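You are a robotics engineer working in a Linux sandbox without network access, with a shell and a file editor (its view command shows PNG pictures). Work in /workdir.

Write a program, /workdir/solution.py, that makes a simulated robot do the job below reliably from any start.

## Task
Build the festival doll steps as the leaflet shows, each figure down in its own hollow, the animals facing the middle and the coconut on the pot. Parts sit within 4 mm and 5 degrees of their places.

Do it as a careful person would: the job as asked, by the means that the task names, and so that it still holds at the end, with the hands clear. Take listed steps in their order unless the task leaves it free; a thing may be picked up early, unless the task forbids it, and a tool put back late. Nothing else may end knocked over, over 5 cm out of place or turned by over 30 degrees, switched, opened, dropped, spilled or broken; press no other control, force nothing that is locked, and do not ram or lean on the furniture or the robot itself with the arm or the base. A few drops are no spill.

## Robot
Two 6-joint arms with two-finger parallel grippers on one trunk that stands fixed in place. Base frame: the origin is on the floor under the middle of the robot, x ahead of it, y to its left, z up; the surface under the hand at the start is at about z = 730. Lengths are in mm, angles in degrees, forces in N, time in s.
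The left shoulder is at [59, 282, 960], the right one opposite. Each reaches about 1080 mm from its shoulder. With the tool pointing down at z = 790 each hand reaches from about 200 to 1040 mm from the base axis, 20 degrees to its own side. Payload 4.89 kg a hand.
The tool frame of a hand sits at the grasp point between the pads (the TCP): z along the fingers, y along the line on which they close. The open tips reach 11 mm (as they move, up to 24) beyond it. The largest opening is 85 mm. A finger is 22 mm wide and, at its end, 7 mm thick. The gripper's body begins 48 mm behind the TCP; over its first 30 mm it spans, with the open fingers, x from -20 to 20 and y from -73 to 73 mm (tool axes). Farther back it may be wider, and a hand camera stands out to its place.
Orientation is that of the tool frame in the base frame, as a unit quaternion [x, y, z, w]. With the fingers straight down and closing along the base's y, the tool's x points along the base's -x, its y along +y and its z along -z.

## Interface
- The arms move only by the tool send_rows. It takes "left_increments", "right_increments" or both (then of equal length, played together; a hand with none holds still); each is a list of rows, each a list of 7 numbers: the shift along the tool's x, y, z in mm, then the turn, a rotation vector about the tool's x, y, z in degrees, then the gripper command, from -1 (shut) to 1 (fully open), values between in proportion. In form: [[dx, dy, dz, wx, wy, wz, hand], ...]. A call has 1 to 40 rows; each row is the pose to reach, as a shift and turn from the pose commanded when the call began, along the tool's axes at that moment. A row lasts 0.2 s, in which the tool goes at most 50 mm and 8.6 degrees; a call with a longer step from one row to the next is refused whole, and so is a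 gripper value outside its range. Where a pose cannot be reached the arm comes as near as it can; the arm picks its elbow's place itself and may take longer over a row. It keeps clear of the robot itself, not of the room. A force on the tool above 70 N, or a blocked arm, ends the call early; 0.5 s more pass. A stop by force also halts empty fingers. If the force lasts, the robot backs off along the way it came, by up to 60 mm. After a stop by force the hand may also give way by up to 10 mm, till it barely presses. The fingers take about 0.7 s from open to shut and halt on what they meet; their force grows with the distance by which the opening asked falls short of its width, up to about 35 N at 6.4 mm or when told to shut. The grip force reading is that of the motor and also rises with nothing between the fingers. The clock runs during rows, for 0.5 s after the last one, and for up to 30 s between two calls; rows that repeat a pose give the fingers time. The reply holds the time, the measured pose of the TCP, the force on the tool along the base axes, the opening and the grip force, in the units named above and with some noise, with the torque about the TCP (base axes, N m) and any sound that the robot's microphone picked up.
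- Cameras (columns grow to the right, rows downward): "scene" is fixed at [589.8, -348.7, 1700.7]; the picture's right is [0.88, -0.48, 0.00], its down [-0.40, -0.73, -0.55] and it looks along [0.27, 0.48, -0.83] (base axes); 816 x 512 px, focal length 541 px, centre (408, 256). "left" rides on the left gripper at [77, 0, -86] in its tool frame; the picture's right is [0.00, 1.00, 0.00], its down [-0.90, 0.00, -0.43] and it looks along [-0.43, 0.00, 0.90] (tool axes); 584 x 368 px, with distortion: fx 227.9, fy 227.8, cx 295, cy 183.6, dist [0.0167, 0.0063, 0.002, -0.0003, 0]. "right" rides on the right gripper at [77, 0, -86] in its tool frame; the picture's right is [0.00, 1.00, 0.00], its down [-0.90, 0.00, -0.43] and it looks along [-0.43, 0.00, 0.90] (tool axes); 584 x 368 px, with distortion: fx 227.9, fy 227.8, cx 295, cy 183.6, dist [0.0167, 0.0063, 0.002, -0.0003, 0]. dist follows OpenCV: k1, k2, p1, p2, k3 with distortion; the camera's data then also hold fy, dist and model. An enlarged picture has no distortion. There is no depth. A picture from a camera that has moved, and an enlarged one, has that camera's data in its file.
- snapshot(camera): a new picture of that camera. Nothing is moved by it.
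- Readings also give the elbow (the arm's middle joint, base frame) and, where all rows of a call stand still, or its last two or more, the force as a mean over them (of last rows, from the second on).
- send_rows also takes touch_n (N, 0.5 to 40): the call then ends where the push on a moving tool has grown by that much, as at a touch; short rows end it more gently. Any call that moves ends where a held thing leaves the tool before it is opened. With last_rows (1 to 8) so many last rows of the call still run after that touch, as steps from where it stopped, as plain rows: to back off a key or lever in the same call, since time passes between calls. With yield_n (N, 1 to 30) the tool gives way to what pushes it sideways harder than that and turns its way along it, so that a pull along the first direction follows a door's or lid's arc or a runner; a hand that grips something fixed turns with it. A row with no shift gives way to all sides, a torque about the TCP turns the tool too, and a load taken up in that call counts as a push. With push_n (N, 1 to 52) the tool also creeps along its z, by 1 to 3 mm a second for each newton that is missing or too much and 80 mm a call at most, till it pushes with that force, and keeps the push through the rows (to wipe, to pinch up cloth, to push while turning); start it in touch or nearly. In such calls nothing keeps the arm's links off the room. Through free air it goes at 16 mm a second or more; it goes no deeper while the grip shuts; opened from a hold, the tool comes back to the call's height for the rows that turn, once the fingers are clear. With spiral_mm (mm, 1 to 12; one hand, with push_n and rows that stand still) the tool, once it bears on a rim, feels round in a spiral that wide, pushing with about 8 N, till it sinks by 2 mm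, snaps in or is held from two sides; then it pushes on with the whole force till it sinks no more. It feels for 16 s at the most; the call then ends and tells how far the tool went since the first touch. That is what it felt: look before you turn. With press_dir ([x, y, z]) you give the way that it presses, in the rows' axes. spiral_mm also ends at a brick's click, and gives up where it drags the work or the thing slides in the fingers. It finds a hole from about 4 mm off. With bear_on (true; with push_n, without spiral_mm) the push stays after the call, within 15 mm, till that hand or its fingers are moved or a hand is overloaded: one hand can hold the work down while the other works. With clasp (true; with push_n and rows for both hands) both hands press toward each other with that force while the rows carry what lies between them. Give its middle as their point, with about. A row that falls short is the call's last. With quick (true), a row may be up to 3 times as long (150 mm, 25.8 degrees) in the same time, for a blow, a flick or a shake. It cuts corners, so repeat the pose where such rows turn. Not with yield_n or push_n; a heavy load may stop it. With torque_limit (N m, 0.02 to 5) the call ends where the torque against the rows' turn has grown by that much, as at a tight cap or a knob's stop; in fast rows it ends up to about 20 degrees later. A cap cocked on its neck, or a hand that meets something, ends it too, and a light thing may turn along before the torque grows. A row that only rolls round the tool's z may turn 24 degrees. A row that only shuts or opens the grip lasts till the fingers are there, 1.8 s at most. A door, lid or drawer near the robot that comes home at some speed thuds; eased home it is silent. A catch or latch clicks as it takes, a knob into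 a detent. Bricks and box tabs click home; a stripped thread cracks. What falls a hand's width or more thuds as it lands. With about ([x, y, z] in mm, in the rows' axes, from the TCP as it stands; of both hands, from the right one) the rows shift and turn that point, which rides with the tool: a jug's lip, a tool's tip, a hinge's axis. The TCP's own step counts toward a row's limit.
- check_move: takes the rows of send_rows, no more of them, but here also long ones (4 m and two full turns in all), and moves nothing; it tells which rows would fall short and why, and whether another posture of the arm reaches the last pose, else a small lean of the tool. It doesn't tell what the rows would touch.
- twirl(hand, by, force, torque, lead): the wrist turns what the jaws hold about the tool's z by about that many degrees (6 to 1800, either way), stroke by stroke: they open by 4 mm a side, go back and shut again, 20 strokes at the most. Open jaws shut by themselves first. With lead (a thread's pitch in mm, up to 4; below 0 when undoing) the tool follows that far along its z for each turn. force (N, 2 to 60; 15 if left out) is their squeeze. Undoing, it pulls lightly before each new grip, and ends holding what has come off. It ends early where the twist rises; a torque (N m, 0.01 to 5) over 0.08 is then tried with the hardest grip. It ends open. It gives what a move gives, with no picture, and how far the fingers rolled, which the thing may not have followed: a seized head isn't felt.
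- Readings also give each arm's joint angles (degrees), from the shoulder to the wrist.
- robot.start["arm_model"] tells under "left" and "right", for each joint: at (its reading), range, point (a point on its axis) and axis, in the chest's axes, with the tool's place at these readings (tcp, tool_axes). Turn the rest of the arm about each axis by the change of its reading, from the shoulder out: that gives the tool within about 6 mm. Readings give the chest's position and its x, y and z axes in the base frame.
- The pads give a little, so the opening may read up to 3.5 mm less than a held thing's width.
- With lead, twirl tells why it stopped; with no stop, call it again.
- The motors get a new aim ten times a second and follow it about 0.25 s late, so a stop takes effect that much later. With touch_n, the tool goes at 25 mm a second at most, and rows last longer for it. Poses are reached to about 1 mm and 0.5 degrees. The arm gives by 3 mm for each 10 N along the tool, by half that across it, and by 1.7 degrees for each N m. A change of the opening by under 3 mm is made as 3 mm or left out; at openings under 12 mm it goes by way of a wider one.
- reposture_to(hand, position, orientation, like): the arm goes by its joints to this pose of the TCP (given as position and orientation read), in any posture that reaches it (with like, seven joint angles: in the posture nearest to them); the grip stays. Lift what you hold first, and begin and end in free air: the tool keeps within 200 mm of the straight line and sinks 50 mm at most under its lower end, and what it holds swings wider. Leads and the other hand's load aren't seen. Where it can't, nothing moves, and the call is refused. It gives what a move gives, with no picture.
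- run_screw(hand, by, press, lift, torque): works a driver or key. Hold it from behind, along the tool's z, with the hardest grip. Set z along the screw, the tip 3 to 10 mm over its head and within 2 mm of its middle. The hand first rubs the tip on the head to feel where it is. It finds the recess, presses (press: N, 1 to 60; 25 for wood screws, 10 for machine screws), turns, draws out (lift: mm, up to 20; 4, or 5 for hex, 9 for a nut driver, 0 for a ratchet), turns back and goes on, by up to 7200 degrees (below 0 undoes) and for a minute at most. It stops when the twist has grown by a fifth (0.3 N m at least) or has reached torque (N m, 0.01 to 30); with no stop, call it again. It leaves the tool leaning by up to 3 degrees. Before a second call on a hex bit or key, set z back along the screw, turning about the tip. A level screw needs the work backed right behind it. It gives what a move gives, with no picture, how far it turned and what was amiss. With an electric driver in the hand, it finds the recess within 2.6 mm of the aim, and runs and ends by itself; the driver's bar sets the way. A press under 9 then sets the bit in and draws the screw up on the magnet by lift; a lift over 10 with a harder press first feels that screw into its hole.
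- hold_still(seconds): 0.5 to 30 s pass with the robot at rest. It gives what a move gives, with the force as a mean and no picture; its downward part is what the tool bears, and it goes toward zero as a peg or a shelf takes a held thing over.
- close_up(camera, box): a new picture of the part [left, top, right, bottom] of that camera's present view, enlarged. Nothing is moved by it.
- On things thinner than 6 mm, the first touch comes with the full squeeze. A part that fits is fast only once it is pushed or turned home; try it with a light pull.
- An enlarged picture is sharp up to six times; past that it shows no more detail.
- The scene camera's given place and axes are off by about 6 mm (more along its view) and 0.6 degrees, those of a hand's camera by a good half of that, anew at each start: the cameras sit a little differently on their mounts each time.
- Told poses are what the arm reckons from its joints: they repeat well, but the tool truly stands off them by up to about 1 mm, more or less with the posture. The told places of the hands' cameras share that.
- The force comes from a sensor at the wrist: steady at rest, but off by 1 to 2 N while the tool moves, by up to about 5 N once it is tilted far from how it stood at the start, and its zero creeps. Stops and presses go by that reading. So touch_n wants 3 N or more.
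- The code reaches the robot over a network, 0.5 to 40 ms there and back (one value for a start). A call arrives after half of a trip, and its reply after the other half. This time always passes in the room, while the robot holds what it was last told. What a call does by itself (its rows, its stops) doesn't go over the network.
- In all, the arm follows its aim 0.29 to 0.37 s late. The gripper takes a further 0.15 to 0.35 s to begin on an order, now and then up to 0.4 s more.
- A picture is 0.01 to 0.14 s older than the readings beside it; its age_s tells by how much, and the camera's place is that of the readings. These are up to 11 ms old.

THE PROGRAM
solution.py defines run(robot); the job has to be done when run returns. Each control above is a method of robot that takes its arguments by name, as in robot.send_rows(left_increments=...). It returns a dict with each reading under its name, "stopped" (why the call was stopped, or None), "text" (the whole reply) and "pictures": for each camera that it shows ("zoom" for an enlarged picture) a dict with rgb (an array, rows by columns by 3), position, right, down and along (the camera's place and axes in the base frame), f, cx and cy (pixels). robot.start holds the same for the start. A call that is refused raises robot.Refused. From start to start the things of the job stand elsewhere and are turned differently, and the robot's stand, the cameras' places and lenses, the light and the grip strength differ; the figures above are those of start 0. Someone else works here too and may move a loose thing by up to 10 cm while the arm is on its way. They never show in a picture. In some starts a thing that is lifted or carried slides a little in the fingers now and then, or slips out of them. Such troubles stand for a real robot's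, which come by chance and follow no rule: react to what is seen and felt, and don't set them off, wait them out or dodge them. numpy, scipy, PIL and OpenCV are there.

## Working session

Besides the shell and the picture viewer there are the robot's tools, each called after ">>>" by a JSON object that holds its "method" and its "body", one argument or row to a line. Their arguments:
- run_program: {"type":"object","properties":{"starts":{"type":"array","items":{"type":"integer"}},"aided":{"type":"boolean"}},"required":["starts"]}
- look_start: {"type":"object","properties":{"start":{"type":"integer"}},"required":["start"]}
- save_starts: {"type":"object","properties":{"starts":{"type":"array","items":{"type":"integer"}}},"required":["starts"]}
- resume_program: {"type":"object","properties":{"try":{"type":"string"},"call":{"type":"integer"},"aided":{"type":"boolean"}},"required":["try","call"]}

Start 0 reads:
time: 0.0
left_position: [716.7, 280.5, 1002.5]
left_orientation: [0.001, 1.0, 0.0, 0.0]
left_contact_force: [0.0, 0.0, 0.0]
left_torque: [0.0, 0.0, 0.0]
left_width: 85.3
left_grip_force: 0.0
left_joint angles: [0.5, 24.9, 0.0, 80.1, 105.0, 90.0, 0.4]
left_elbow: [239.3, 411.8, 1346.0]
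right_position: [700.3, -302.4, 990.5]
right_orientation: [0.0, 1.0, -0.001, 0.001]
right_contact_force: [0.0, 0.0, 0.0]
right_torque: [0.0, 0.0, 0.0]
right_width: 85.3
right_grip_force: 0.1
right_joint angles: [-1.4, 22.6, 0.0, 85.2, 107.9, 90.1, -1.5]
right_elbow: [224.0, -416.9, 1352.1]
chest position: [0.0, 0.0, 960.1]
chest axes: [[1.0, -0.0002, 0.0], [0.0002, 1.0, 0.0], [0.0, 0.0, 1.0]]
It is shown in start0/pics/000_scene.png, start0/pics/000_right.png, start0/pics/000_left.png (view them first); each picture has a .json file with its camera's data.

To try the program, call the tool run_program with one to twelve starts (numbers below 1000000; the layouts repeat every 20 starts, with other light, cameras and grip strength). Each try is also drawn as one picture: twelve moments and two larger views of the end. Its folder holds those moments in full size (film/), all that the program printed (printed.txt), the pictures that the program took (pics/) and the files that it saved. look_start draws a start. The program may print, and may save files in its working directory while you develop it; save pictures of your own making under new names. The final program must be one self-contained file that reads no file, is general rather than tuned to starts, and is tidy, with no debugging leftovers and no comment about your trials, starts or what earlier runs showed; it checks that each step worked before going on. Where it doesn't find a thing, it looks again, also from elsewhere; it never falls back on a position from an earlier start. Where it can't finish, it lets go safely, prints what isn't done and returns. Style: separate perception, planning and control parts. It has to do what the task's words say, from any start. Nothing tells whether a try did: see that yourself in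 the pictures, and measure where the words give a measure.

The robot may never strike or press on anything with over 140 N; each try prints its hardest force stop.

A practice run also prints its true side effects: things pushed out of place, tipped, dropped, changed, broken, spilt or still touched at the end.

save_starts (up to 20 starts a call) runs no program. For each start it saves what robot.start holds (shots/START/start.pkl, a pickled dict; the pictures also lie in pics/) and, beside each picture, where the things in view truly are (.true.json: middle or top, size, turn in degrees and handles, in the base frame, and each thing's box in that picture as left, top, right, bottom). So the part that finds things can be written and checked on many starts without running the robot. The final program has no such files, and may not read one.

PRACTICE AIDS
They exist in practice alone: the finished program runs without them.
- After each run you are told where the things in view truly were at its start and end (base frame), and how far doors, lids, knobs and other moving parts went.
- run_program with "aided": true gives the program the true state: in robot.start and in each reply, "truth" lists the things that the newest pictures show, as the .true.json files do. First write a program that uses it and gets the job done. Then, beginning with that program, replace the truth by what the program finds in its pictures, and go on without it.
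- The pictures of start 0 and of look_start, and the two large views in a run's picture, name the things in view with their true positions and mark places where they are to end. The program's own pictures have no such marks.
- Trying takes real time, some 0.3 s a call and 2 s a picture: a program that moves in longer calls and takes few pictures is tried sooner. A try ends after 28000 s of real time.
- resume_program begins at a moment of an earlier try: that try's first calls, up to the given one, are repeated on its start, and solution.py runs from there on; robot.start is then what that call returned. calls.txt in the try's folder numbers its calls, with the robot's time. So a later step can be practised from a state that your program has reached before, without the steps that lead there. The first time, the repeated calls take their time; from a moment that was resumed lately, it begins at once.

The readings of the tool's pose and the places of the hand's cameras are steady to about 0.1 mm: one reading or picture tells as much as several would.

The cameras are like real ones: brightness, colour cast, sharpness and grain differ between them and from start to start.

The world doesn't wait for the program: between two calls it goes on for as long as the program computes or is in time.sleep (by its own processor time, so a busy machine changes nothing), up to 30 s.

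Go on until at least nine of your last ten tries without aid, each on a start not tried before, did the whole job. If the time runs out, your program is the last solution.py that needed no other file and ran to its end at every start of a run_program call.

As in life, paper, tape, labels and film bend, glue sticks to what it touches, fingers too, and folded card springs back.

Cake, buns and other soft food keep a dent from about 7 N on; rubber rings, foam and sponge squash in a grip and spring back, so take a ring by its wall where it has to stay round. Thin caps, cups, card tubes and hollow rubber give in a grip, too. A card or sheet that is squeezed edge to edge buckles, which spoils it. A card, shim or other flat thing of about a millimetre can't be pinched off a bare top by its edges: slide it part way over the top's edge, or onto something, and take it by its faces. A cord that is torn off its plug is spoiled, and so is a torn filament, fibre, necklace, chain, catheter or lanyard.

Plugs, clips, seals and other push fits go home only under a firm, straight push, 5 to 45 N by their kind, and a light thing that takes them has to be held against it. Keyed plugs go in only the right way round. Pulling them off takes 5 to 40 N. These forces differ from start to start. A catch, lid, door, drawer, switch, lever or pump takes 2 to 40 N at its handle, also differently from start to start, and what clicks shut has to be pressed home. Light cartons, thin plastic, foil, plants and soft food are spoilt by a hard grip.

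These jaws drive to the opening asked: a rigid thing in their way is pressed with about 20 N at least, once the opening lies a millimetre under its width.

```bash
cd /workdir; ls -laR . | head -50; cat start0/pics/*.json; nproc; free -g
```

```text
.:
total 16
drwxr-xr-x  4 agent agent 4096 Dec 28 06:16 .
drwxr-xr-x 22 root  root  4096 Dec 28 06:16 ..
drwxr-xr-x  2 agent agent 4096 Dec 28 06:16 pics
drwxr-xr-x  3 agent agent 4096 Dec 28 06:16 start0

./pics:
total 8
drwxr-xr-x 2 agent agent 4096 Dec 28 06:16 .
drwxr-xr-x 4 agent agent 4096 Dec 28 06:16 ..

./start0:
total 12
drwxr-xr-x 3 agent agent 4096 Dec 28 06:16 .
drwxr-xr-x 4 agent agent 4096 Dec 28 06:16 ..
drwxr-xr-x 2 agent agent 4096 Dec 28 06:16 pics

./start0/pics:
total 1352
drwxr-xr-x 2 agent agent   4096 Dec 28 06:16 .
drwxr-xr-x 3 agent agent   4096 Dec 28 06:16 ..
-rw-r--r-- 1 agent agent    269 Jan  1  1970 000_left.json
-rw-r--r-- 1 agent agent 343274 Jan  1  1970 000_left.png
-rw-r--r-- 1 agent agent    273 Jan  1  1970 000_right.json
-rw-r--r-- 1 agent agent 336604 Jan  1  1970 000_right.png
-rw-r--r-- 1 agent agent    196 Jan  1  1970 000_scene.json
-rw-r--r-- 1 agent agent 676434 Jan  1  1970 000_scene.png
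{"position": [639.5, 280.3, 1089.4], "right": [0.0015, 1.0, 0.0004], "down": [0.9024, -0.0015, 0.431], "along": [0.431, -0.0003, -0.9024], "f": 227.9, "cx": 295.0, "cy": 183.6, "fy": 227.8, "dist": [0.0167, 0.0063, 0.002, -0.0003, 0], "model": "radial", "age_s": 0.045}{"position": [623.8, -301.6, 1077.8], "right": [-0.0004, 1.0, -0.0017], "down": [0.9017, 0.0011, 0.4323], "along": [0.4323, -0.0014, -0.9017], "f": 227.9, "cx": 295.0, "cy": 183.6, "fy": 227.8, "dist": [0.0167, 0.0063, 0.002, -0.0003, 0], "model": "radial", "age_s": 0.038}{"position": [589.8, -348.7, 1700.7], "right": [0.8764, -0.4816, 0.0], "down": [-0.4019, -0.7314, -0.551], "along": [0.2654, 0.4829, -0.8345], "f": 541.2, "cx": 408.0, "cy": 256.0, "age_s": 0.052}2
               total        used        free      shared  buff/cache   available
Mem:               3           0           3           0           0           3
Swap:              0           0           0
```

View /workdir/start0/pics/000_scene.png

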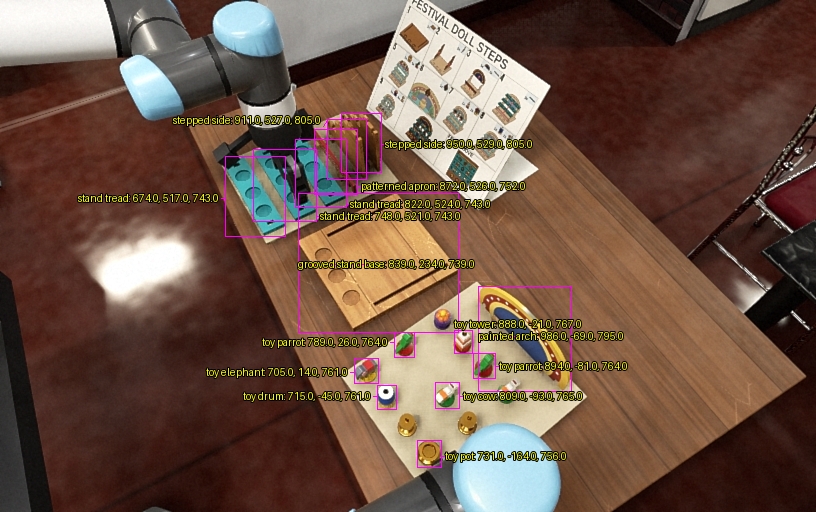

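View /workdir/start0/pics/000_right.png

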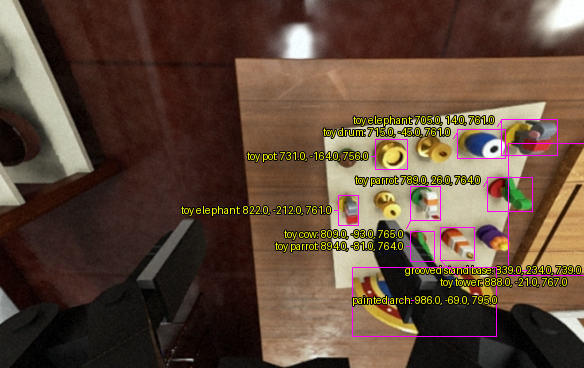

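View /workdir/start0/pics/000_left.png

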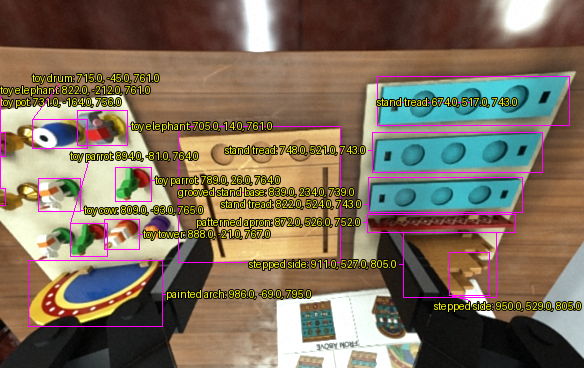

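>>> {"method": "save_starts", "body": {
  "starts": [0,1,2,3,4,5,6,7,8,9,10,11,12,13,14,15,16,17,18,19]
}}

```text
shots/0: start.pkl, pics/000_scene.true.json, pics/000_right.true.json, pics/000_left.true.json
shots/1: start.pkl, pics/000_scene.true.json, pics/000_right.true.json, pics/000_left.true.json
shots/2: start.pkl, pics/000_scene.true.json, pics/000_right.true.json, pics/000_left.true.json
shots/3: start.pkl, pics/000_scene.true.json, pics/000_right.true.json, pics/000_left.true.json
shots/4: start.pkl, pics/000_scene.true.json, pics/000_right.true.json, pics/000_left.true.json
shots/5: start.pkl, pics/000_scene.true.json, pics/000_right.true.json, pics/000_left.true.json
shots/6: start.pkl, pics/000_scene.true.json, pics/000_right.true.json, pics/000_left.true.json
shots/7: start.pkl, pics/000_scene.true.json, pics/000_right.true.json, pics/000_left.true.json
shots/8: start.pkl, pics/000_scene.true.json, pics/000_right.true.json, pics/000_left.true.json
shots/9: start.pkl, pics/000_scene.true.json, pics/000_right.true.json, pics/000_left.true.json
shots/10: start.pkl, pics/000_scene.true.json, pics/000_right.true.json, pics/000_left.true.json
shots/11: start.pkl, pics/000_scene.true.json, pics/000_right.true.json, pics/000_left.true.json
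shots/12: start.pkl, pics/000_scene.true.json, pics/000_right.true.json, pics/000_left.true.json
shots/13: start.pkl, pics/000_scene.true.json, pics/000_right.true.json, pics/000_left.true.json
shots/14: start.pkl, pics/000_scene.true.json, pics/000_right.true.json, pics/000_left.true.json
shots/15: start.pkl, pics/000_scene.true.json, pics/000_right.true.json, pics/000_left.true.json
shots/16: start.pkl, pics/000_scene.true.json, pics/000_right.true.json, pics/000_left.true.json
shots/17: start.pkl, pics/000_scene.true.json, pics/000_right.true.json, pics/000_left.true.json
shots/18: start.pkl, pics/000_scene.true.json, pics/000_right.true.json, pics/000_left.true.json
shots/19: start.pkl, pics/000_scene.true.json, pics/000_right.true.json, pics/000_left.true.json
```

>>> {"method": "look_start", "body": {
  "start": 1
}}

```text
time: 0.0
left_position: [526.7, 189.3, 1002.0]
left_orientation: [-0.001, 1.0, -0.001, -0.001]
left_contact_force: [0.0, 0.0, 0.0]
left_torque: [0.0, 0.0, 0.0]
left_width: 85.3
left_grip_force: 0.1
left_joint angles: [11.3, 4.9, 0.0, 105.9, 110.8, 89.9, 11.5]
left_elbow: [95.1, 406.1, 1383.1]
right_position: [530.3, -182.4, 1061.9]
right_orientation: [0.0, 1.0, 0.0, 0.0]
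right_contact_force: [0.0, 0.0, 0.0]
right_torque: [0.0, 0.0, 0.0]
right_width: 85.3
right_grip_force: 0.1
right_joint angles: [12.1, 3.4, 0.0, 98.4, 101.9, 90.0, 12.1]
right_elbow: [83.2, -408.1, 1384.0]
chest position: [0.0, 0.1, 959.9]
chest axes: [[1.0, -0.0002, 0.0], [0.0002, 1.0, 0.0], [0.0, 0.0, 1.0]]
pictures: runs/002_start1/pics/000_scene.png, runs/002_start1/pics/000_right.png, runs/002_start1/pics/000_left.png
```

```bash
cd /workdir; ls shots/0 shots/0/pics; cat shots/0/pics/000_scene.true.json; echo; cat shots/0/pics/000_right.true.json; echo;  cat shots/0/pics/000_left.true.json; python3 -c "
import pickle
d=pickle.load(open('shots/0/start.pkl','rb'))
for k,v in d.items():
    if k!='pictures': print(k,':',v)
"; python3 -c "import cv2,scipy,numpy,sys;print(cv2.__version__,scipy.__version__,numpy.__version__,sys.version)"; pip list 2>/dev/null; which gcc g++ cc
```

```text
shots/0:
pics
start.pkl

shots/0/pics:
000_left.json
000_left.png
000_left.true.json
000_right.json
000_right.png
000_right.true.json
000_scene.json
000_scene.png
000_scene.true.json
{"time_s": 0.0, "things": [{"name": "grooved stand base", "centre": [839.0, 234.0, 739.0], "size": [240.0, 245.0, 18.0], "yaw": -87.0, "tilt": 0, "foot_top_z": [730.0, 748.0], "box": [298, 193, 458, 332]}, {"name": "stepped side", "centre": [911.0, 527.0, 805.0], "size": [174.0, 8.0, 133.0], "yaw": -88.0, "tilt": 0, "foot_top_z": [738.0, 871.0], "box": [327, 119, 366, 179]}, {"name": "stepped side", "centre": [950.0, 529.0, 805.0], "size": [174.0, 8.0, 133.0], "yaw": -88.0, "tilt": 0, "foot_top_z": [738.0, 871.0], "box": [341, 113, 381, 172]}, {"name": "patterned apron", "centre": [872.0, 526.0, 752.0], "size": [232.0, 7.0, 29.0], "yaw": -88.0, "tilt": 0, "foot_top_z": [738.0, 767.0], "box": [314, 129, 357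, 194]}, {"name": "painted arch", "centre": [986.0, -69.0, 795.0], "size": [232.0, 7.0, 115.0], "yaw": -82.0, "tilt": 0, "foot_top_z": [738.0, 853.0], "box": [478, 286, 571, 391]}, {"name": "stand tread", "centre": [674.0, 517.0, 743.0], "size": [232.0, 50.0, 11.0], "yaw": -88.0, "tilt": 0, "foot_top_z": [738.0, 749.0], "box": [225, 156, 285, 236]}, {"name": "stand tread", "centre": [748.0, 521.0, 743.0], "size": [232.0, 50.0, 11.0], "yaw": -88.0, "tilt": 0, "foot_top_z": [738.0, 749.0], "box": [253, 149, 316, 221]}, {"name": "stand tread", "centre": [822.0, 524.0, 743.0], "size": [232.0, 50.0, 11.0], "yaw": -88.0, "tilt": 0, "foot_top_z": [738.0, 749.0], "box": [295, 139, 346, 207]}, {"name": "toy parrot", "centre": [894.0, -81.0, 764.0], "size": [42.0, 33.0, 52.0], "yaw": 8.0, "tilt": 0, "foot_top_z": [738.0, 790.0], "box": [473, 353, 495, 378]}, {"name": "toy pot", "centre": [731.0, -164.0, 756.0], "size": [40.0, 40.0, 37.0], "yaw": -82.0, "tilt": 0, "foot_top_z": [738.0, 775.0], "box": [417, 440, 441, 467]}, {"name": "toy parrot", "centre": [789.0, 26.0, 764.0], "size": [42.0, 33.0, 52.0], "yaw": 8.0, "tilt": 0, "foot_top_z": [738.0, 790.0], "box": [394, 332, 414, 357]}, {"name": "toy elephant", "centre": [822.0, -212.0, 761.0], "size": [44.0, 33.0, 46.0], "yaw": -172.0, "tilt": 0, "foot_top_z": [738.0, 784.0]}, {"name": "toy tower", "centre": [888.0, -21.0, 767.0], "size": [33.0, 33.0, 59.0], "yaw": -82.0, "tilt": 0, "foot_top_z": [738.0, 797.0], "box": [454, 330, 472, 353]}, {"name": "toy elephant", "centre": [705.0, 14.0, 761.0], "size": [44.0, 33.0, 46.0], "yaw": -172.0, "tilt": 0, "foot_top_z": [738.0, 784.0], "box": [354, 358, 378, 383]}, {"name": "toy cow", "centre": [809.0, -93.0, 765.0], "size": [44.0, 33.0, 54.0], "yaw": 8.0, "tilt": 0, "foot_top_z": [738.0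, 792.0], "box": [435, 382, 459, 408]}, {"name": "toy drum", "centre": [715.0, -45.0, 761.0], "size": [33.0, 33.0, 46.0], "yaw": -82.0, "tilt": 0, "foot_top_z": [738.0, 784.0], "box": [377, 385, 396, 409]}]}
{"time_s": 0.0, "things": [{"name": "grooved stand base", "centre": [839.0, 234.0, 739.0], "size": [240.0, 245.0, 18.0], "yaw": -87.0, "tilt": 0, "foot_top_z": [730.0, 748.0], "box": [508, 143, 595, 275]}, {"name": "stepped side", "centre": [911.0, 527.0, 805.0], "size": [174.0, 8.0, 133.0], "yaw": -88.0, "tilt": 0, "foot_top_z": [738.0, 871.0]}, {"name": "stepped side", "centre": [950.0, 529.0, 805.0], "size": [174.0, 8.0, 133.0], "yaw": -88.0, "tilt": 0, "foot_top_z": [738.0, 871.0]}, {"name": "patterned apron", "centre": [872.0, 526.0, 752.0], "size": [232.0, 7.0, 29.0], "yaw": -88.0, "tilt": 0, "foot_top_z": [738.0, 767.0]}, {"name": "painted arch", "centre": [986.0, -69.0, 795.0], "size": [232.0, 7.0, 115.0], "yaw": -82.0, "tilt": 0, "foot_top_z": [738.0, 853.0], "box": [352, 267, 496, 336]}, {"name": "stand tread", "centre": [674.0, 517.0, 743.0], "size": [232.0, 50.0, 11.0], "yaw": -88.0, "tilt": 0, "foot_top_z": [738.0, 749.0]}, {"name": "stand tread", "centre": [748.0, 521.0, 743.0], "size": [232.0, 50.0, 11.0], "yaw": -88.0, "tilt": 0, "foot_top_z": [738.0, 749.0]}, {"name": "stand tread", "centre": [822.0, 524.0, 743.0], "size": [232.0, 50.0, 11.0], "yaw": -88.0, "tilt": 0, "foot_top_z": [738.0, 749.0]}, {"name": "toy parrot", "centre": [894.0, -81.0, 764.0], "size": [42.0, 33.0, 52.0], "yaw": 8.0, "tilt": 0, "foot_top_z": [738.0, 790.0], "box": [410, 231, 434, 261]}, {"name": "toy pot", "centre": [731.0, -164.0, 756.0], "size": [40.0, 40.0, 37.0], "yaw": -82.0, "tilt": 0, "foot_top_z": [738.0, 775.0], "box": [375, 139, 407, 169]}, {"name": "toy parrot", "centre":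 [789.0, 26.0, 764.0], "size": [42.0, 33.0, 52.0], "yaw": 8.0, "tilt": 0, "foot_top_z": [738.0, 790.0], "box": [487, 177, 532, 211]}, {"name": "toy elephant", "centre": [822.0, -212.0, 761.0], "size": [44.0, 33.0, 46.0], "yaw": -172.0, "tilt": 0, "foot_top_z": [738.0, 784.0], "box": [338, 195, 358, 225]}, {"name": "toy tower", "centre": [888.0, -21.0, 767.0], "size": [33.0, 33.0, 59.0], "yaw": -82.0, "tilt": 0, "foot_top_z": [738.0, 797.0], "box": [440, 227, 474, 260]}, {"name": "toy elephant", "centre": [705.0, 14.0, 761.0], "size": [44.0, 33.0, 46.0], "yaw": -172.0, "tilt": 0, "foot_top_z": [738.0, 784.0], "box": [501, 119, 557, 155]}, {"name": "toy cow", "centre": [809.0, -93.0, 765.0], "size": [44.0, 33.0, 54.0], "yaw": 8.0, "tilt": 0, "foot_top_z": [738.0, 792.0], "box": [410, 186, 440, 220]}, {"name": "toy drum", "centre": [715.0, -45.0, 761.0], "size": [33.0, 33.0, 46.0], "yaw": -82.0, "tilt": 0, "foot_top_z": [738.0, 784.0], "box": [457, 129, 505, 158]}]}
{"time_s": 0.0, "things": [{"name": "grooved stand base", "centre": [839.0, 234.0, 739.0], "size": [240.0, 245.0, 18.0], "yaw": -87.0, "tilt": 0, "foot_top_z": [730.0, 748.0], "box": [178, 126, 340, 262]}, {"name": "stepped side", "centre": [911.0, 527.0, 805.0], "size": [174.0, 8.0, 133.0], "yaw": -88.0, "tilt": 0, "foot_top_z": [738.0, 871.0], "box": [403, 232, 496, 297]}, {"name": "stepped side", "centre": [950.0, 529.0, 805.0], "size": [174.0, 8.0, 133.0], "yaw": -88.0, "tilt": 0, "foot_top_z": [738.0, 871.0], "box": [449, 252, 489, 295]}, {"name": "patterned apron", "centre": [872.0, 526.0, 752.0], "size": [232.0, 7.0, 29.0], "yaw": -88.0, "tilt": 0, "foot_top_z": [738.0, 767.0], "box": [367, 214, 515, 232]}, {"name": "painted arch", "centre": [986.0, -69.0, 795.0], "size": [232.0, 7.0, 115.0], "yaw": -82.0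, "tilt": 0, "foot_top_z": [738.0, 853.0], "box": [28, 260, 162, 326]}, {"name": "stand tread", "centre": [674.0, 517.0, 743.0], "size": [232.0, 50.0, 11.0], "yaw": -88.0, "tilt": 0, "foot_top_z": [738.0, 749.0], "box": [377, 76, 569, 125]}, {"name": "stand tread", "centre": [748.0, 521.0, 743.0], "size": [232.0, 50.0, 11.0], "yaw": -88.0, "tilt": 0, "foot_top_z": [738.0, 749.0], "box": [372, 132, 542, 172]}, {"name": "stand tread", "centre": [822.0, 524.0, 743.0], "size": [232.0, 50.0, 11.0], "yaw": -88.0, "tilt": 0, "foot_top_z": [738.0, 749.0], "box": [368, 177, 522, 212]}, {"name": "toy parrot", "centre": [894.0, -81.0, 764.0], "size": [42.0, 33.0, 52.0], "yaw": 8.0, "tilt": 0, "foot_top_z": [738.0, 790.0], "box": [70, 223, 107, 256]}, {"name": "toy pot", "centre": [731.0, -164.0, 756.0], "size": [40.0, 40.0, 37.0], "yaw": -82.0, "tilt": 0, "foot_top_z": [738.0, 775.0], "box": [-4, 132, 5, 156]}, {"name": "toy parrot", "centre": [789.0, 26.0, 764.0], "size": [42.0, 33.0, 52.0], "yaw": 8.0, "tilt": 0, "foot_top_z": [738.0, 790.0], "box": [115, 167, 151, 201]}, {"name": "toy elephant", "centre": [822.0, -212.0, 761.0], "size": [44.0, 33.0, 46.0], "yaw": -172.0, "tilt": 0, "foot_top_z": [738.0, 784.0], "box": [-4, 188, 5, 205]}, {"name": "toy tower", "centre": [888.0, -21.0, 767.0], "size": [33.0, 33.0, 59.0], "yaw": -82.0, "tilt": 0, "foot_top_z": [738.0, 797.0], "box": [104, 219, 139, 249]}, {"name": "toy elephant", "centre": [705.0, 14.0, 761.0], "size": [44.0, 33.0, 46.0], "yaw": -172.0, "tilt": 0, "foot_top_z": [738.0, 784.0], "box": [77, 110, 127, 145]}, {"name": "toy cow", "centre": [809.0, -93.0, 765.0], "size": [44.0, 33.0, 54.0], "yaw": 8.0, "tilt": 0, "foot_top_z": [738.0, 792.0], "box": [38, 178, 80, 211]}, {"name": "toy drum", "centre": [715.0, -45.0, 761.0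], "size": [33.0, 33.0, 46.0], "yaw": -82.0, "tilt": 0, "foot_top_z": [738.0, 784.0], "box": [32, 119, 87, 148]}]}stopped : None
text : time: 0.0
left_position: [716.7, 280.5, 1002.5]
left_orientation: [0.001, 1.0, 0.0, 0.0]
left_contact_force: [0.0, 0.0, 0.0]
left_torque: [0.0, 0.0, 0.0]
left_width: 85.3
left_grip_force: 0.0
left_joint angles: [0.5, 24.9, 0.0, 80.1, 105.0, 90.0, 0.4]
left_elbow: [239.3, 411.8, 1346.0]
right_position: [700.3, -302.4, 990.5]
right_orientation: [0.0, 1.0, -0.001, 0.001]
right_contact_force: [0.0, 0.0, 0.0]
right_torque: [0.0, 0.0, 0.0]
right_width: 85.3
right_grip_force: 0.1
right_joint angles: [-1.4, 22.6, 0.0, 85.2, 107.9, 90.1, -1.5]
right_elbow: [224.0, -416.9, 1352.1]
chest position: [0.0, 0.0, 960.1]
chest axes: [[1.0, -0.0002, 0.0], [0.0002, 1.0, 0.0], [0.0, 0.0, 1.0]]
time : 0.0
left_position : [716.7, 280.5, 1002.5]
left_orientation : [0.001, 1.0, 0.0, 0.0]
left_contact_force : [0.0, 0.0, 0.0]
left_torque : [0.0, 0.0, 0.0]
left_width : 85.3
left_grip_force : 0.0
left_joint angles : [0.5, 24.9, 0.0, 80.1, 105.0, 90.0, 0.4]
left_elbow : [239.3, 411.8, 1346.0]
right_position : [700.3, -302.4, 990.5]
right_orientation : [0.0, 1.0, -0.001, 0.001]
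right_contact_force : [0.0, 0.0, 0.0]
right_torque : [0.0, 0.0, 0.0]
right_width : 85.3
right_grip_force : 0.1
right_joint angles : [-1.4, 22.6, 0.0, 85.2, 107.9, 90.1, -1.5]
right_elbow : [224.0, -416.9, 1352.1]
chest position : [0.0, 0.0, 960.1]
chest axes : [[1.0, -0.0002, 0.0], [0.0002, 1.0, 0.0], [0.0, 0.0, 1.0]]
arm_model : {'left': {'at': [0.46, 24.88, 0.0, 80.06, 104.97, 90.0, 0.4], 'range': [[-170.0, 170.0], [-95.0, 112.0], [0.0, 0.0], [2.0, 164.0], [-66.0, 273.0], [-170.0, 170.0], [-175.0, 175.0]], 'point': [[60.0, 420.0, 0.0], [58.9, 282.0, 0.0], [58.9, 282.0, 0.0], [238.7, 411.6, 385.6], [617.5, 408.5, 284.5], [616.4, 281.5, 284.5], [716.5, 280.7, 184.5]], 'axis': [[0.0, 0.0, -1.0], [0.008, 1.0, 0.0], [0.0, 0.0, 0.0], [0.008, 1.0, 0.0], [-0.008, -1.0, 0.0], [1.0, -0.008, 0.0004], [-0.0004, 0.0, 1.0]], 'slides': [False, False, False, False, False, False, False], 'tcp': [716.5, 280.7, 42.5], 'tool_axes': [[-1.0, 0.001, -0.0004], [0.001, 1.0, 0.0], [0.0004, 0.0, -1.0]]}, 'right': {'at': [-1.42, 22.62, 0.0, 85.2, 107.94, 90.1, -1.47], 'range': [[-170.0, 170.0], [-95.0, 112.0], [0.0, 0.0], [2.0, 164.0], [-66.0, 273.0], [-170.0, 170.0], [-175.0, 175.0]], 'point': [[60.0, -420.0, 0.0], [63.4, -282.0, 0.0], [63.4, -282.0, 0.0], [223.6, -417.0, 392.3], [596.7, -426.3, 272.3], [599.8, -299.3, 272.3], [700.0, -302.0, 172.5]], 'axis': [[0.0, 0.0, 1.0], [0.0247, 0.9997, 0.0], [0.0, 0.0, 0.0], [0.0247, 0.9997, 0.0], [-0.0247, -0.9997, 0.0], [-0.9997, 0.0247, -0.002], [0.002, -0.0017, -1.0]], 'slides': [False, False, False, False, False, False, False], 'tcp': [700.3, -302.2, 30.5], 'tool_axes': [[-1.0, -0.0009, -0.002], [-0.0009, 1.0, -0.0017], [0.002, -0.0017, -1.0]]}}
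4.12.0 1.16.1 2.3.5 3.13.15 (main, Aug  5 2026, 12:25:43) [GCC 15.3.0]which: no gcc in (/usr/local/sbin:/usr/local/bin:/usr/sbin:/usr/bin:/sbin:/bin)
which: no g++ in (/usr/local/sbin:/usr/local/bin:/usr/sbin:/usr/bin:/sbin:/bin)
which: no cc in (/usr/local/sbin:/usr/local/bin:/usr/sbin:/usr/bin:/sbin:/bin)
```

View /workdir/runs/002_start1/pics/000_scene.png

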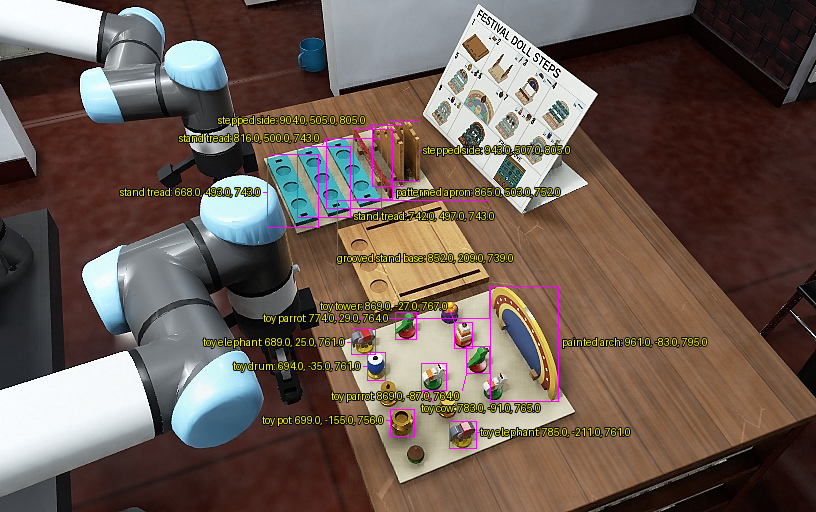

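```bash
cd /workdir; mkdir -p dev view; cat > dev/mont.py <<'E'
import cv2,numpy as np,sys
def mont(files,cols,out,scale=1.0):
    ims=[cv2.imread(f) if isinstance(f,str) else f for f in files]
    h,w=ims[0].shape[:2]; w=int(w*scale);h=int(h*scale)
    ims=[cv2.resize(i,(w,h),interpolation=cv2.INTER_AREA if scale<1 else cv2.INTER_CUBIC) for i in ims]
    while len(ims)%cols: ims.append(np.zeros_like(ims[0]))
    cv2.imwrite(out,np.vstack([np.hstack(ims[i:i+cols]) for i in range(0,len(ims),cols)]))
if __name__=='__main__':
    mont(sys.argv[4:],int(sys.argv[2]),sys.argv[1],float(sys.argv[3]))
E
python3 dev/mont.py view/a.png 4 0.6 $(for i in $(seq 0 19); do echo shots/$i/pics/000_scene.png; done)
python3 - <<'E'
import json,pickle
for s in range(20):
    T={}
    for c in ('scene','left','right'):
        for t in json.load(open(f'shots/{s}/pics/000_{c}.true.json'))['things']:
            T[(t['name'],tuple(t['centre']))]=t
    d=pickle.load(open(f'shots/{s}/start.pkl','rb'))
    print(s,d['left_position'],d['right_position'],d['chest position'],d['pictures']['scene']['position'])
    print('   ',' | '.join(f"{k[0].split()[-1]} {int(k[1][0])},{int(k[1][1])},{int(k[1][2])} {int(t['yaw'])}" for k,t in sorted(T.items())))
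E
```

```text
0 [716.7, 280.5, 1002.5] [700.3, -302.4, 990.5] [0.0, 0.0, 960.1] [ 589.8 -348.7 1700.7]
    base 839,234,739 -87 | arch 986,-69,795 -82 | apron 872,526,752 -88 | tread 674,517,743 -88 | tread 748,521,743 -88 | tread 822,524,743 -88 | side 911,527,805 -88 | side 950,529,805 -88 | cow 809,-93,765 8 | drum 715,-45,761 -82 | elephant 705,14,761 -172 | elephant 822,-212,761 -172 | parrot 789,26,764 8 | parrot 894,-81,764 8 | pot 731,-164,756 -82 | tower 888,-21,767 -82
1 [526.7, 189.3, 1002.0] [530.3, -182.4, 1061.9] [0.0, 0.1, 959.9] [ 521.  -689.4 1808.2]
    base 852,209,739 -89 | arch 961,-83,795 -87 | apron 865,503,752 -87 | tread 668,493,743 -87 | tread 742,497,743 -87 | tread 816,500,743 -87 | side 904,505,805 -87 | side 943,507,805 -87 | cow 783,-91,765 3 | drum 694,-35,761 -87 | elephant 689,25,761 -177 | elephant 785,-211,761 -177 | parrot 774,29,764 3 | parrot 869,-87,764 3 | pot 699,-155,756 -87 | tower 869,-27,767 -87
2 [617.1, 296.9, 1053.3] [564.4, -289.2, 1004.5] [-0.1, -0.1, 960.0] [ 113.5  680.4 1402.6]
    base 855,229,739 -80 | arch 972,-101,795 -91 | apron 867,537,752 -90 | tread 669,536,743 -90 | tread 743,536,743 -90 | tread 817,536,743 -90 | side 906,537,805 -90 | side 945,537,805 -90 | cow 794,-98,765 -1 | drum 708,-36,761 -91 | elephant 708,24,761 179 | elephant 788,-218,761 179 | parrot 793,22,764 -1 | parrot 880,-99,764 -1 | pot 706,-156,756 -91 | tower 883,-39,767 -91
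3 [609.5, 201.5, 1033.0] [595.3, -205.4, 1057.0] [0.1, -0.1, 960.0] [ 951.8 -507.3 1590.1]
    base 858,236,739 -91 | arch 950,-93,795 -93 | apron 859,517,752 -89 | tread 661,514,743 -89 | tread 735,515,743 -89 | tread 809,516,743 -89 | side 898,518,805 -89 | side 937,518,805 -89 | cow 773,-82,765 -3 | drum 689,-17,761 -93 | elephant 691,43,761 177 | elephant 762,-202,761 177 | parrot 776,38,764 -3 | parrot 858,-87,764 -3 | pot 682,-137,756 -93 | tower 864,-27,767 -93
4 [538.1, 156.6, 1070.1] [559.2, -239.1, 1078.1] [0.2, 0.1, 959.9] [ 334.7  871.7 1445.8]
    base 837,223,739 -86 | arch 990,-114,795 -98 | apron 878,514,752 -95 | tread 681,531,743 -95 | tread 754,525,743 -95 | tread 828,518,743 -95 | side 917,510,805 -95 | side 956,507,805 -95 | cow 813,-91,765 -8 | drum 735,-20,761 -98 | elephant 741,40,761 172 | elephant 794,-209,761 172 | parrot 825,29,764 -8 | parrot 899,-102,764 -8 | pot 719,-139,756 -98 | tower 908,-43,767 -98
5 [542.6, 275.9, 1034.0] [648.8, -219.2, 1034.7] [-0.1, -0.1, 959.9] [ 543.6  784.4 1640. ]
    base 794,228,739 -88 | arch 950,-71,795 -87 | apron 870,543,752 -94 | tread 672,557,743 -94 | tread 746,552,743 -94 | tread 820,546,743 -94 | side 909,540,805 -94 | side 947,537,805 -94 | cow 772,-80,765 3 | drum 682,-25,761 -87 | elephant 677,35,761 -177 | elephant 774,-200,761 -177 | parrot 762,40,764 3 | parrot 858,-76,764 3 | pot 688,-144,756 -87 | tower 857,-16,767 -87
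6 [597.8, 272.5, 1076.3] [660.4, -225.7, 1041.0] [0.0, 0.1, 959.9] [ 580.8  858.  1587.8]
    base 819,222,739 -90 | arch 973,-72,795 -79 | apron 863,532,752 -94 | tread 665,546,743 -94 | tread 739,541,743 -94 | tread 813,536,743 -94 | side 902,529,805 -94 | side 940,526,805 -94 | cow 798,-106,765 11 | drum 701,-63,761 -79 | elephant 688,-5,761 -169 | elephant 817,-224,761 -169 | parrot 771,11,764 11 | parrot 882,-89,764 11 | pot 724,-181,756 -79 | tower 873,-30,767 -79
7 [514.9, 221.3, 1057.0] [648.3, -230.6, 1066.2] [-0.1, -0.1, 960.2] [ 746.1 -368.3 1672.9]
    base 807,231,739 -92 | arch 953,-112,795 -93 | apron 873,552,752 -94 | tread 675,568,743 -94 | tread 749,562,743 -94 | tread 823,556,743 -94 | side 912,549,805 -94 | side 951,546,805 -94 | cow 775,-102,765 -3 | drum 692,-38,761 -93 | elephant 693,22,761 177 | elephant 765,-222,761 177 | parrot 778,18,764 -3 | parrot 861,-107,764 -3 | pot 685,-157,756 -93 | tower 867,-47,767 -93
8 [626.9, 262.9, 1054.9] [680.6, -292.2, 1006.2] [0.0, 0.0, 960.0] [ 467.3  821.5 1516.4]
    base 849,217,739 -93 | arch 959,-93,795 -91 | apron 864,507,752 -87 | tread 666,498,743 -87 | tread 740,502,743 -87 | tread 814,505,743 -87 | side 903,509,805 -87 | side 942,511,805 -87 | cow 781,-90,765 -1 | drum 695,-29,761 -91 | elephant 694,31,761 179 | elephant 775,-210,761 179 | parrot 778,30,764 -1 | parrot 867,-91,764 -1 | pot 693,-149,756 -91 | tower 870,-31,767 -91
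9 [558.2, 274.3, 1016.7] [596.7, -308.2, 1004.9] [-0.1, -0.2, 959.9] [ 650.4 -496.8 1627.7]
    base 863,226,739 -93 | arch 956,-70,795 -85 | apron 878,536,752 -98 | tread 682,562,743 -98 | tread 755,552,743 -98 | tread 828,542,743 -98 | side 917,530,805 -98 | side 955,525,805 -98 | cow 779,-85,765 5 | drum 687,-33,761 -85 | elephant 680,27,761 -175 | elephant 785,-205,761 -175 | parrot 765,34,764 5 | parrot 865,-78,764 5 | pot 697,-153,756 -85 | tower 862,-18,767 -85
10 [560.2, 199.0, 1011.8] [654.0, -277.2, 1073.9] [-0.1, -0.2, 960.2] [ 612.1  706.3 1699.3]
    base 852,220,739 -95 | arch 969,-119,795 -97 | apron 862,505,752 -92 | tread 664,513,743 -92 | tread 738,510,743 -92 | tread 812,507,743 -92 | side 901,504,805 -92 | side 940,502,805 -92 | cow 792,-96,765 -7 | drum 713,-26,761 -97 | elephant 719,34,761 173 | elephant 773,-215,761 173 | parrot 803,23,764 -7 | parrot 877,-107,764 -7 | pot 698,-145,756 -97 | tower 887,-48,767 -97
11 [646.9, 293.5, 1050.6] [581.5, -232.6, 1058.5] [0.0, 0.0, 960.0] [  10.7 1010.1 1587.8]
    base 830,226,739 -91 | arch 968,-84,795 -83 | apron 864,543,752 -95 | tread 667,560,743 -95 | tread 740,554,743 -95 | tread 814,547,743 -95 | side 903,540,805 -95 | side 942,537,805 -95 | cow 791,-104,765 7 | drum 698,-54,761 -83 | elephant 689,5,761 -173 | elephant 801,-224,761 -173 | parrot 774,15,764 7 | parrot 877,-94,764 7 | pot 712,-174,756 -83 | tower 872,-34,767 -83
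12 [568.0, 267.5, 1008.6] [628.1, -221.0, 1077.9] [0.0, -0.1, 960.0] [ 541.4 1012.4 1384.1]
    base 808,237,739 -93 | arch 963,-86,795 -89 | apron 863,523,752 -91 | tread 665,525,743 -91 | tread 739,524,743 -91 | tread 813,523,743 -91 | side 902,522,805 -91 | side 941,522,805 -91 | cow 785,-89,765 1 | drum 697,-30,761 -89 | elephant 694,30,761 -179 | elephant 783,-209,761 -179 | parrot 779,31,764 1 | parrot 871,-87,764 1 | pot 699,-150,756 -89 | tower 872,-27,767 -89
13 [683.6, 242.5, 1010.5] [609.2, -226.6, 1036.0] [0.1, 0.0, 959.8] [ 703.1 -527.4 1505.2]
    base 833,224,739 -94 | arch 968,-77,795 -87 | apron 862,519,752 -89 | tread 664,514,743 -89 | tread 738,516,743 -89 | tread 812,517,743 -89 | side 901,520,805 -89 | side 940,521,805 -89 | cow 790,-87,765 3 | drum 700,-32,761 -87 | elephant 695,28,761 -177 | elephant 793,-207,761 -177 | parrot 779,33,764 3 | parrot 876,-82,764 3 | pot 707,-152,756 -87 | tower 875,-22,767 -87
14 [649.8, 333.9, 1064.3] [660.7, -252.0, 1058.0] [0.1, -0.0, 959.8] [ 832.8 -786.4 1789.8]
    base 840,220,739 -90 | arch 946,-78,795 -92 | apron 884,499,752 -88 | tread 686,493,743 -88 | tread 760,495,743 -88 | tread 834,498,743 -88 | side 923,500,805 -88 | side 962,502,805 -88 | cow 769,-72,765 -2 | drum 683,-10,761 -92 | elephant 683,50,761 178 | elephant 761,-192,761 178 | parrot 768,48,764 -2 | parrot 854,-75,764 -2 | pot 680,-130,756 -92 | tower 858,-15,767 -92
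15 [707.6, 309.0, 976.6] [646.0, -370.2, 975.8] [-0.0, 0.0, 960.1] [ 370.8 -470.3 1556.1]
    base 840,217,739 -94 | arch 951,-107,795 -94 | apron 869,519,752 -85 | tread 672,502,743 -85 | tread 746,508,743 -85 | tread 819,515,743 -85 | side 908,523,805 -85 | side 947,526,805 -85 | cow 773,-96,765 -4 | drum 690,-31,761 -94 | elephant 692,29,761 176 | elephant 762,-215,761 176 | parrot 777,24,764 -4 | parrot 859,-101,764 -4 | pot 683,-150,756 -94 | tower 865,-42,767 -94
16 [651.3, 241.5, 1014.1] [627.8, -291.6, 1057.9] [0.0, 0.1, 959.9] [ 469.   915.1 1463.4]
    base 816,224,739 -91 | arch 990,-68,795 -83 | apron 870,520,752 -96 | tread 673,540,743 -96 | tread 747,533,743 -96 | tread 821,525,743 -96 | side 909,516,805 -96 | side 948,512,805 -96 | cow 813,-90,765 7 | drum 720,-40,761 -83 | elephant 711,19,761 -173 | elephant 824,-209,761 -173 | parrot 795,29,764 7 | parrot 899,-79,764 7 | pot 734,-159,756 -83 | tower 893,-19,767 -83
17 [608.6, 303.0, 970.9] [572.9, -213.7, 1030.3] [0.1, -0.2, 960.0] [ 645.2  728.5 1681.1]
    base 840,220,739 -90 | arch 952,-96,795 -95 | apron 879,500,752 -92 | tread 681,505,743 -92 | tread 755,503,743 -92 | tread 829,501,743 -92 | side 918,498,805 -92 | side 957,497,805 -92 | cow 775,-80,765 -5 | drum 693,-12,761 -95 | elephant 697,47,761 175 | elephant 760,-199,761 175 | parrot 781,40,764 -5 | parrot 860,-88,764 -5 | pot 682,-132,756 -95 | tower 868,-28,767 -95
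18 [540.0, 150.8, 1059.4] [589.1, -288.2, 999.3] [0.0, 0.0, 960.0] [ 613.2 -479.1 1623.6]
    base 832,209,739 -87 | arch 958,-109,795 -93 | apron 890,496,752 -90 | tread 692,497,743 -90 | tread 766,496,743 -90 | tread 840,496,743 -90 | side 929,495,805 -90 | side 968,495,805 -90 | cow 780,-99,765 -3 | drum 697,-34,761 -93 | elephant 699,26,761 177 | elephant 770,-218,761 177 | parrot 783,21,764 -3 | parrot 866,-104,764 -3 | pot 690,-154,756 -93 | tower 872,-44,767 -93
19 [608.4, 229.2, 1061.9] [580.5, -202.7, 1070.6] [-0.2, -0.1, 960.1] [ 768.  -585.8 1447.6]
    base 831,233,739 -88 | arch 965,-69,795 -89 | apron 876,518,752 -89 | tread 678,513,743 -89 | tread 752,515,743 -89 | tread 826,516,743 -89 | side 915,519,805 -89 | side 954,519,805 -89 | cow 787,-73,765 1 | drum 699,-14,761 -89 | elephant 696,46,761 -179 | elephant 786,-193,761 -179 | parrot 781,47,764 1 | parrot 873,-71,764 1 | pot 701,-134,756 -89 | tower 874,-11,767 -89
```

View /workdir/view/a.png

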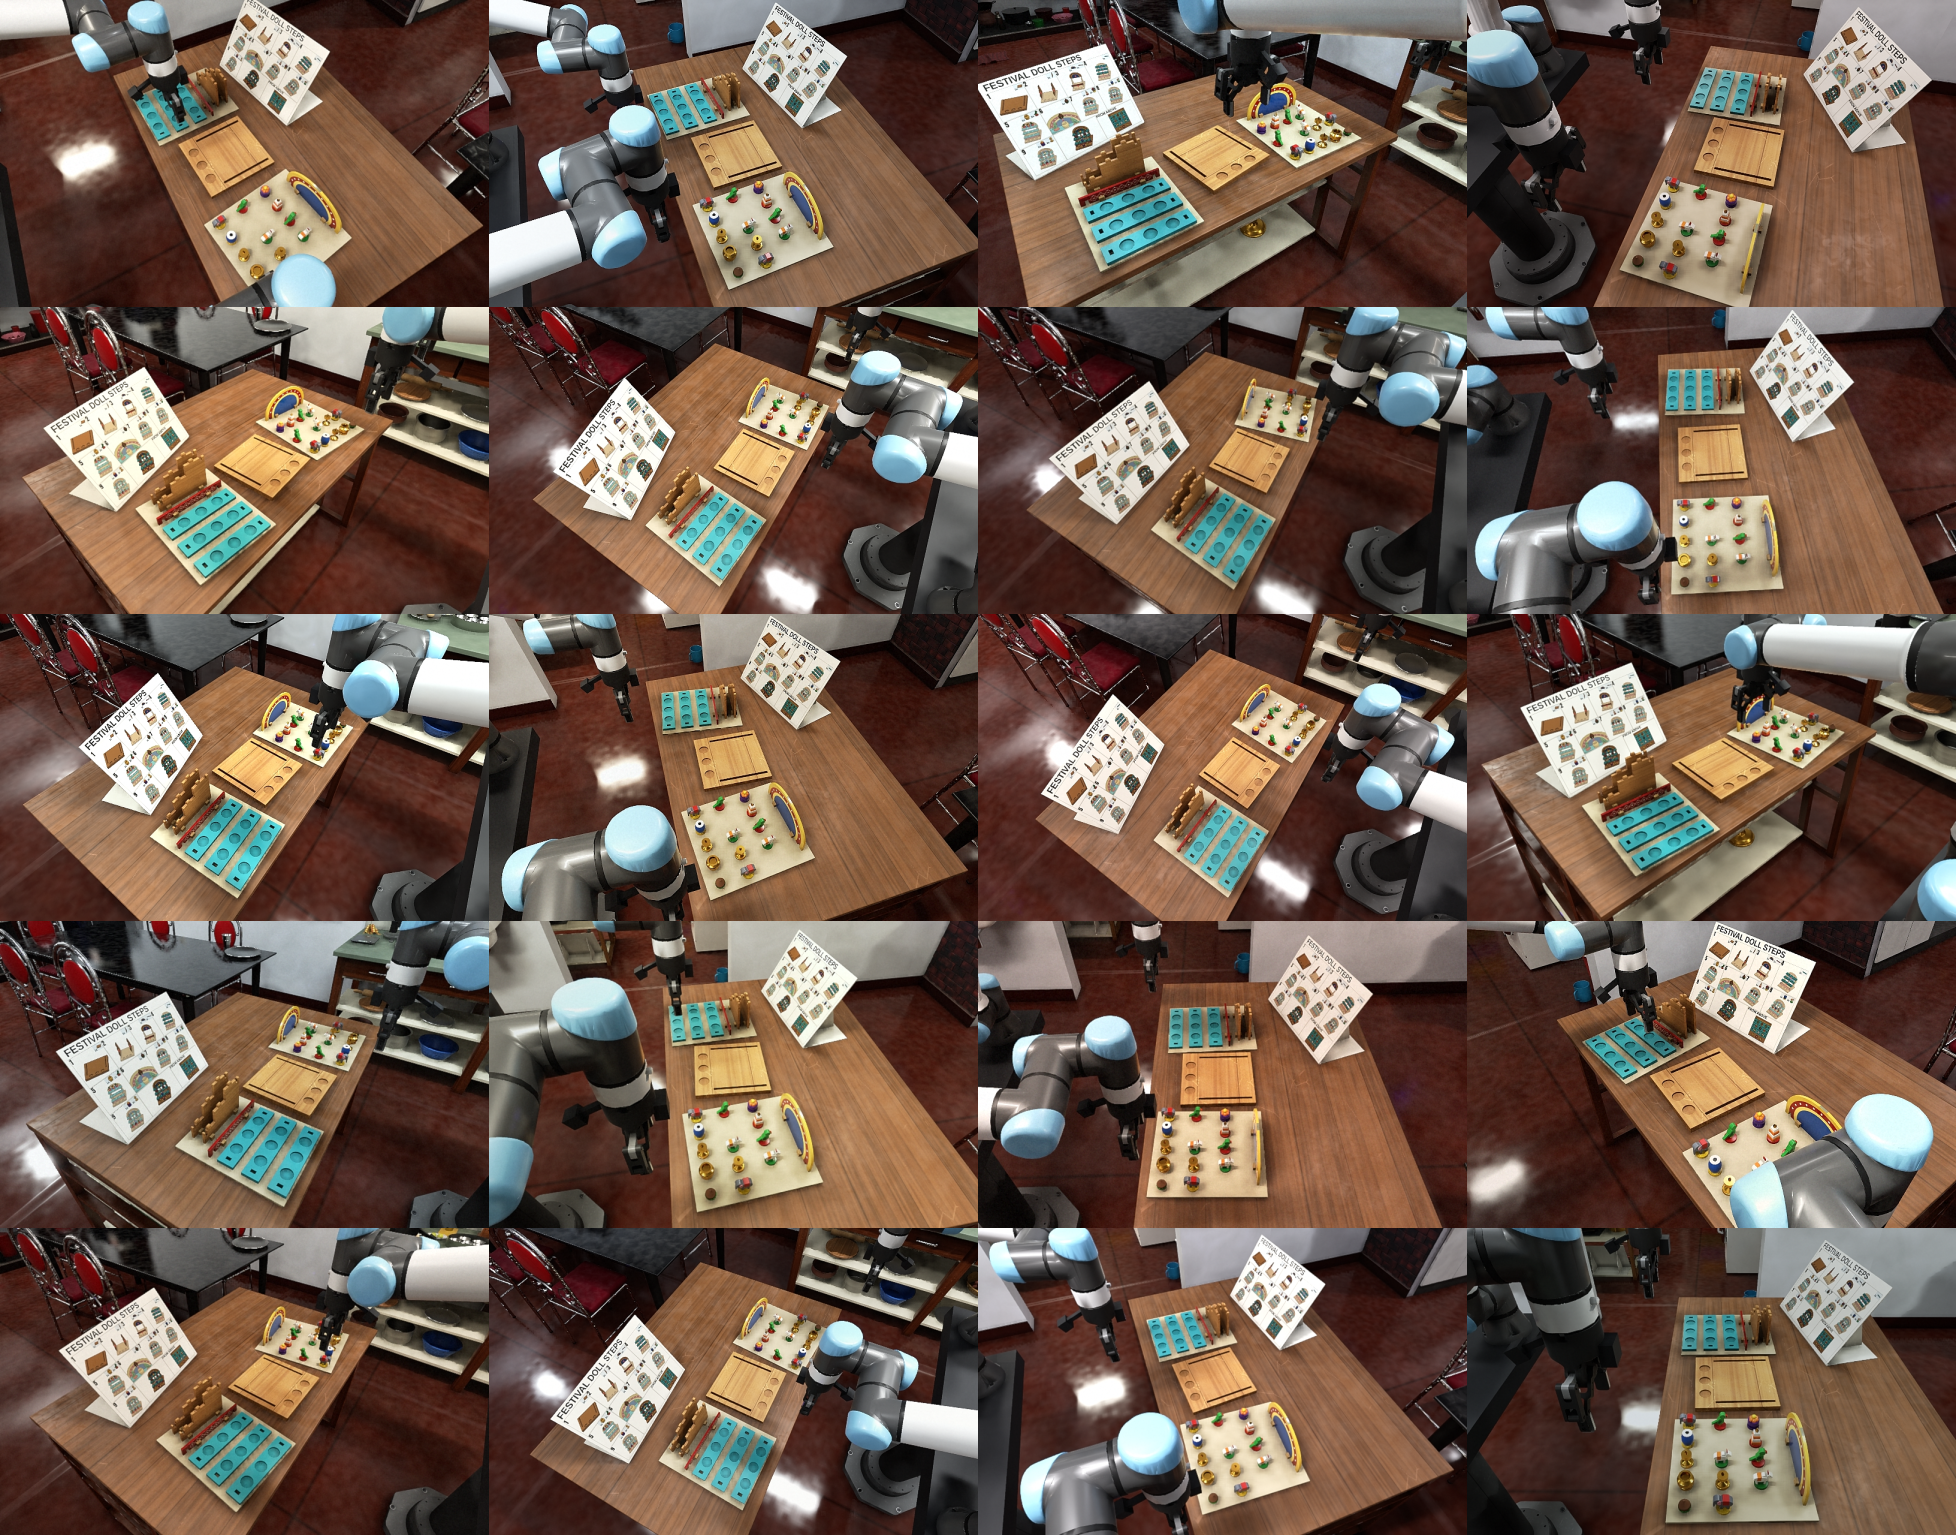

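```bash
cd /workdir; cat > dev/xlib.py <<'E'
import numpy as np, cv2, pickle, time
from scipy.spatial.transform import Rotation as Rot
DOWN=np.array([[-1.,0,0],[0,1,0],[0,0,-1]])
def rz(a): return Rot.from_euler('z',a,degrees=True).as_matrix()
def ry(a): return Rot.from_euler('y',a,degrees=True).as_matrix()
def rx(a): return Rot.from_euler('x',a,degrees=True).as_matrix()
class X:
    def __init__(s,robot):
        s.r=robot; s.last=robot.start; s.n=0
        s.cmd={h:s.pose(h) for h in('left','right')}; s.g={'left':1.,'right':1.}
    def pose(s,h):
        return np.array(s.last[h+'_position'],float),Rot.from_quat(s.last[h+'_orientation']).as_matrix()
    def move(s,h,p,R=None,g=None,step=45,hold=1,**kw):
        p0,R0=s.cmd[h]; p=np.array(p,float); R=R0 if R is None else R
        if g is not None: s.g[h]=g
        d=R0.T@(p-p0); w=Rot.from_matrix(R0.T@R).as_rotvec(degrees=True)
        n=int(max(1,np.ceil(np.linalg.norm(d)/step),np.ceil(np.linalg.norm(w)/8)))
        rows=[[*(d*k/n),*(w*k/n),s.g[h]] for k in list(range(1,n+1))+[n]*hold]
        s.last=s.r.send_rows(**{h+'_increments':[[float(v) for v in r] for r in rows]},**kw)
        s.cmd[h]=(p,R) if not s.last['stopped'] else s.pose(h)
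        print(h,'->',np.round(p,1),'at',s.last[h+'_position'],s.last[h+'_contact_force'],s.last[h+'_width'],s.last['stopped'],s.last[h+'_joint angles'],list(s.last.get('pictures',{})))
        return s.last
    def save(s,name,rep,key):
        pic=rep['pictures'][key]
        cv2.imwrite(name+'.png',np.ascontiguousarray(pic['rgb'][...,::-1]))
        pickle.dump({**pic,'truth':rep.get('truth'),'reading':{k:v for k,v in rep.items() if k not in('pictures','truth')}},open(name+'.pkl','wb'))
        return pic
    def snap(s,cam,name): return s.save(name,s.r.snapshot(camera=cam),cam)
    def zoom(s,cam,box,name): return s.save(name,s.r.close_up(camera=cam,box=box),'zoom')
E
cat > dev/e1.py <<'E'
def run(robot):
    x=X(robot)
    print(robot.start.get('truth'))
    x.zoom('scene',[0,50,290,310],'leaf_scene')
    r=x.move('left',[950,380,1020],ry(-30)@DOWN)
    print(r['text'])
    x.snap('left','leaf1')
    x.zoom('left',[146,0,438,184],'leaf1a')
    x.move('left',[800,229,900],DOWN)
    x.snap('left','base1')
    t=time.time()
    r=robot.close_up(camera='left',box=[146,92,438,276]); print(time.time()-t,r['text'],{k:(v if k!='rgb' else v.shape) for k,v in r['pictures']['zoom'].items()})
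    x.save('base1z',r,'zoom')
    x.move('left',[800,530,950],DOWN)
    x.snap('left','tray1')
    x.move('right',[780,-100,900],DOWN)
    x.snap('right','fig1')
    x.zoom('right',[146,42,438,226],'fig1z')
E
cat dev/xlib.py dev/e1.py > solution.py
```

```text
(no output)
```

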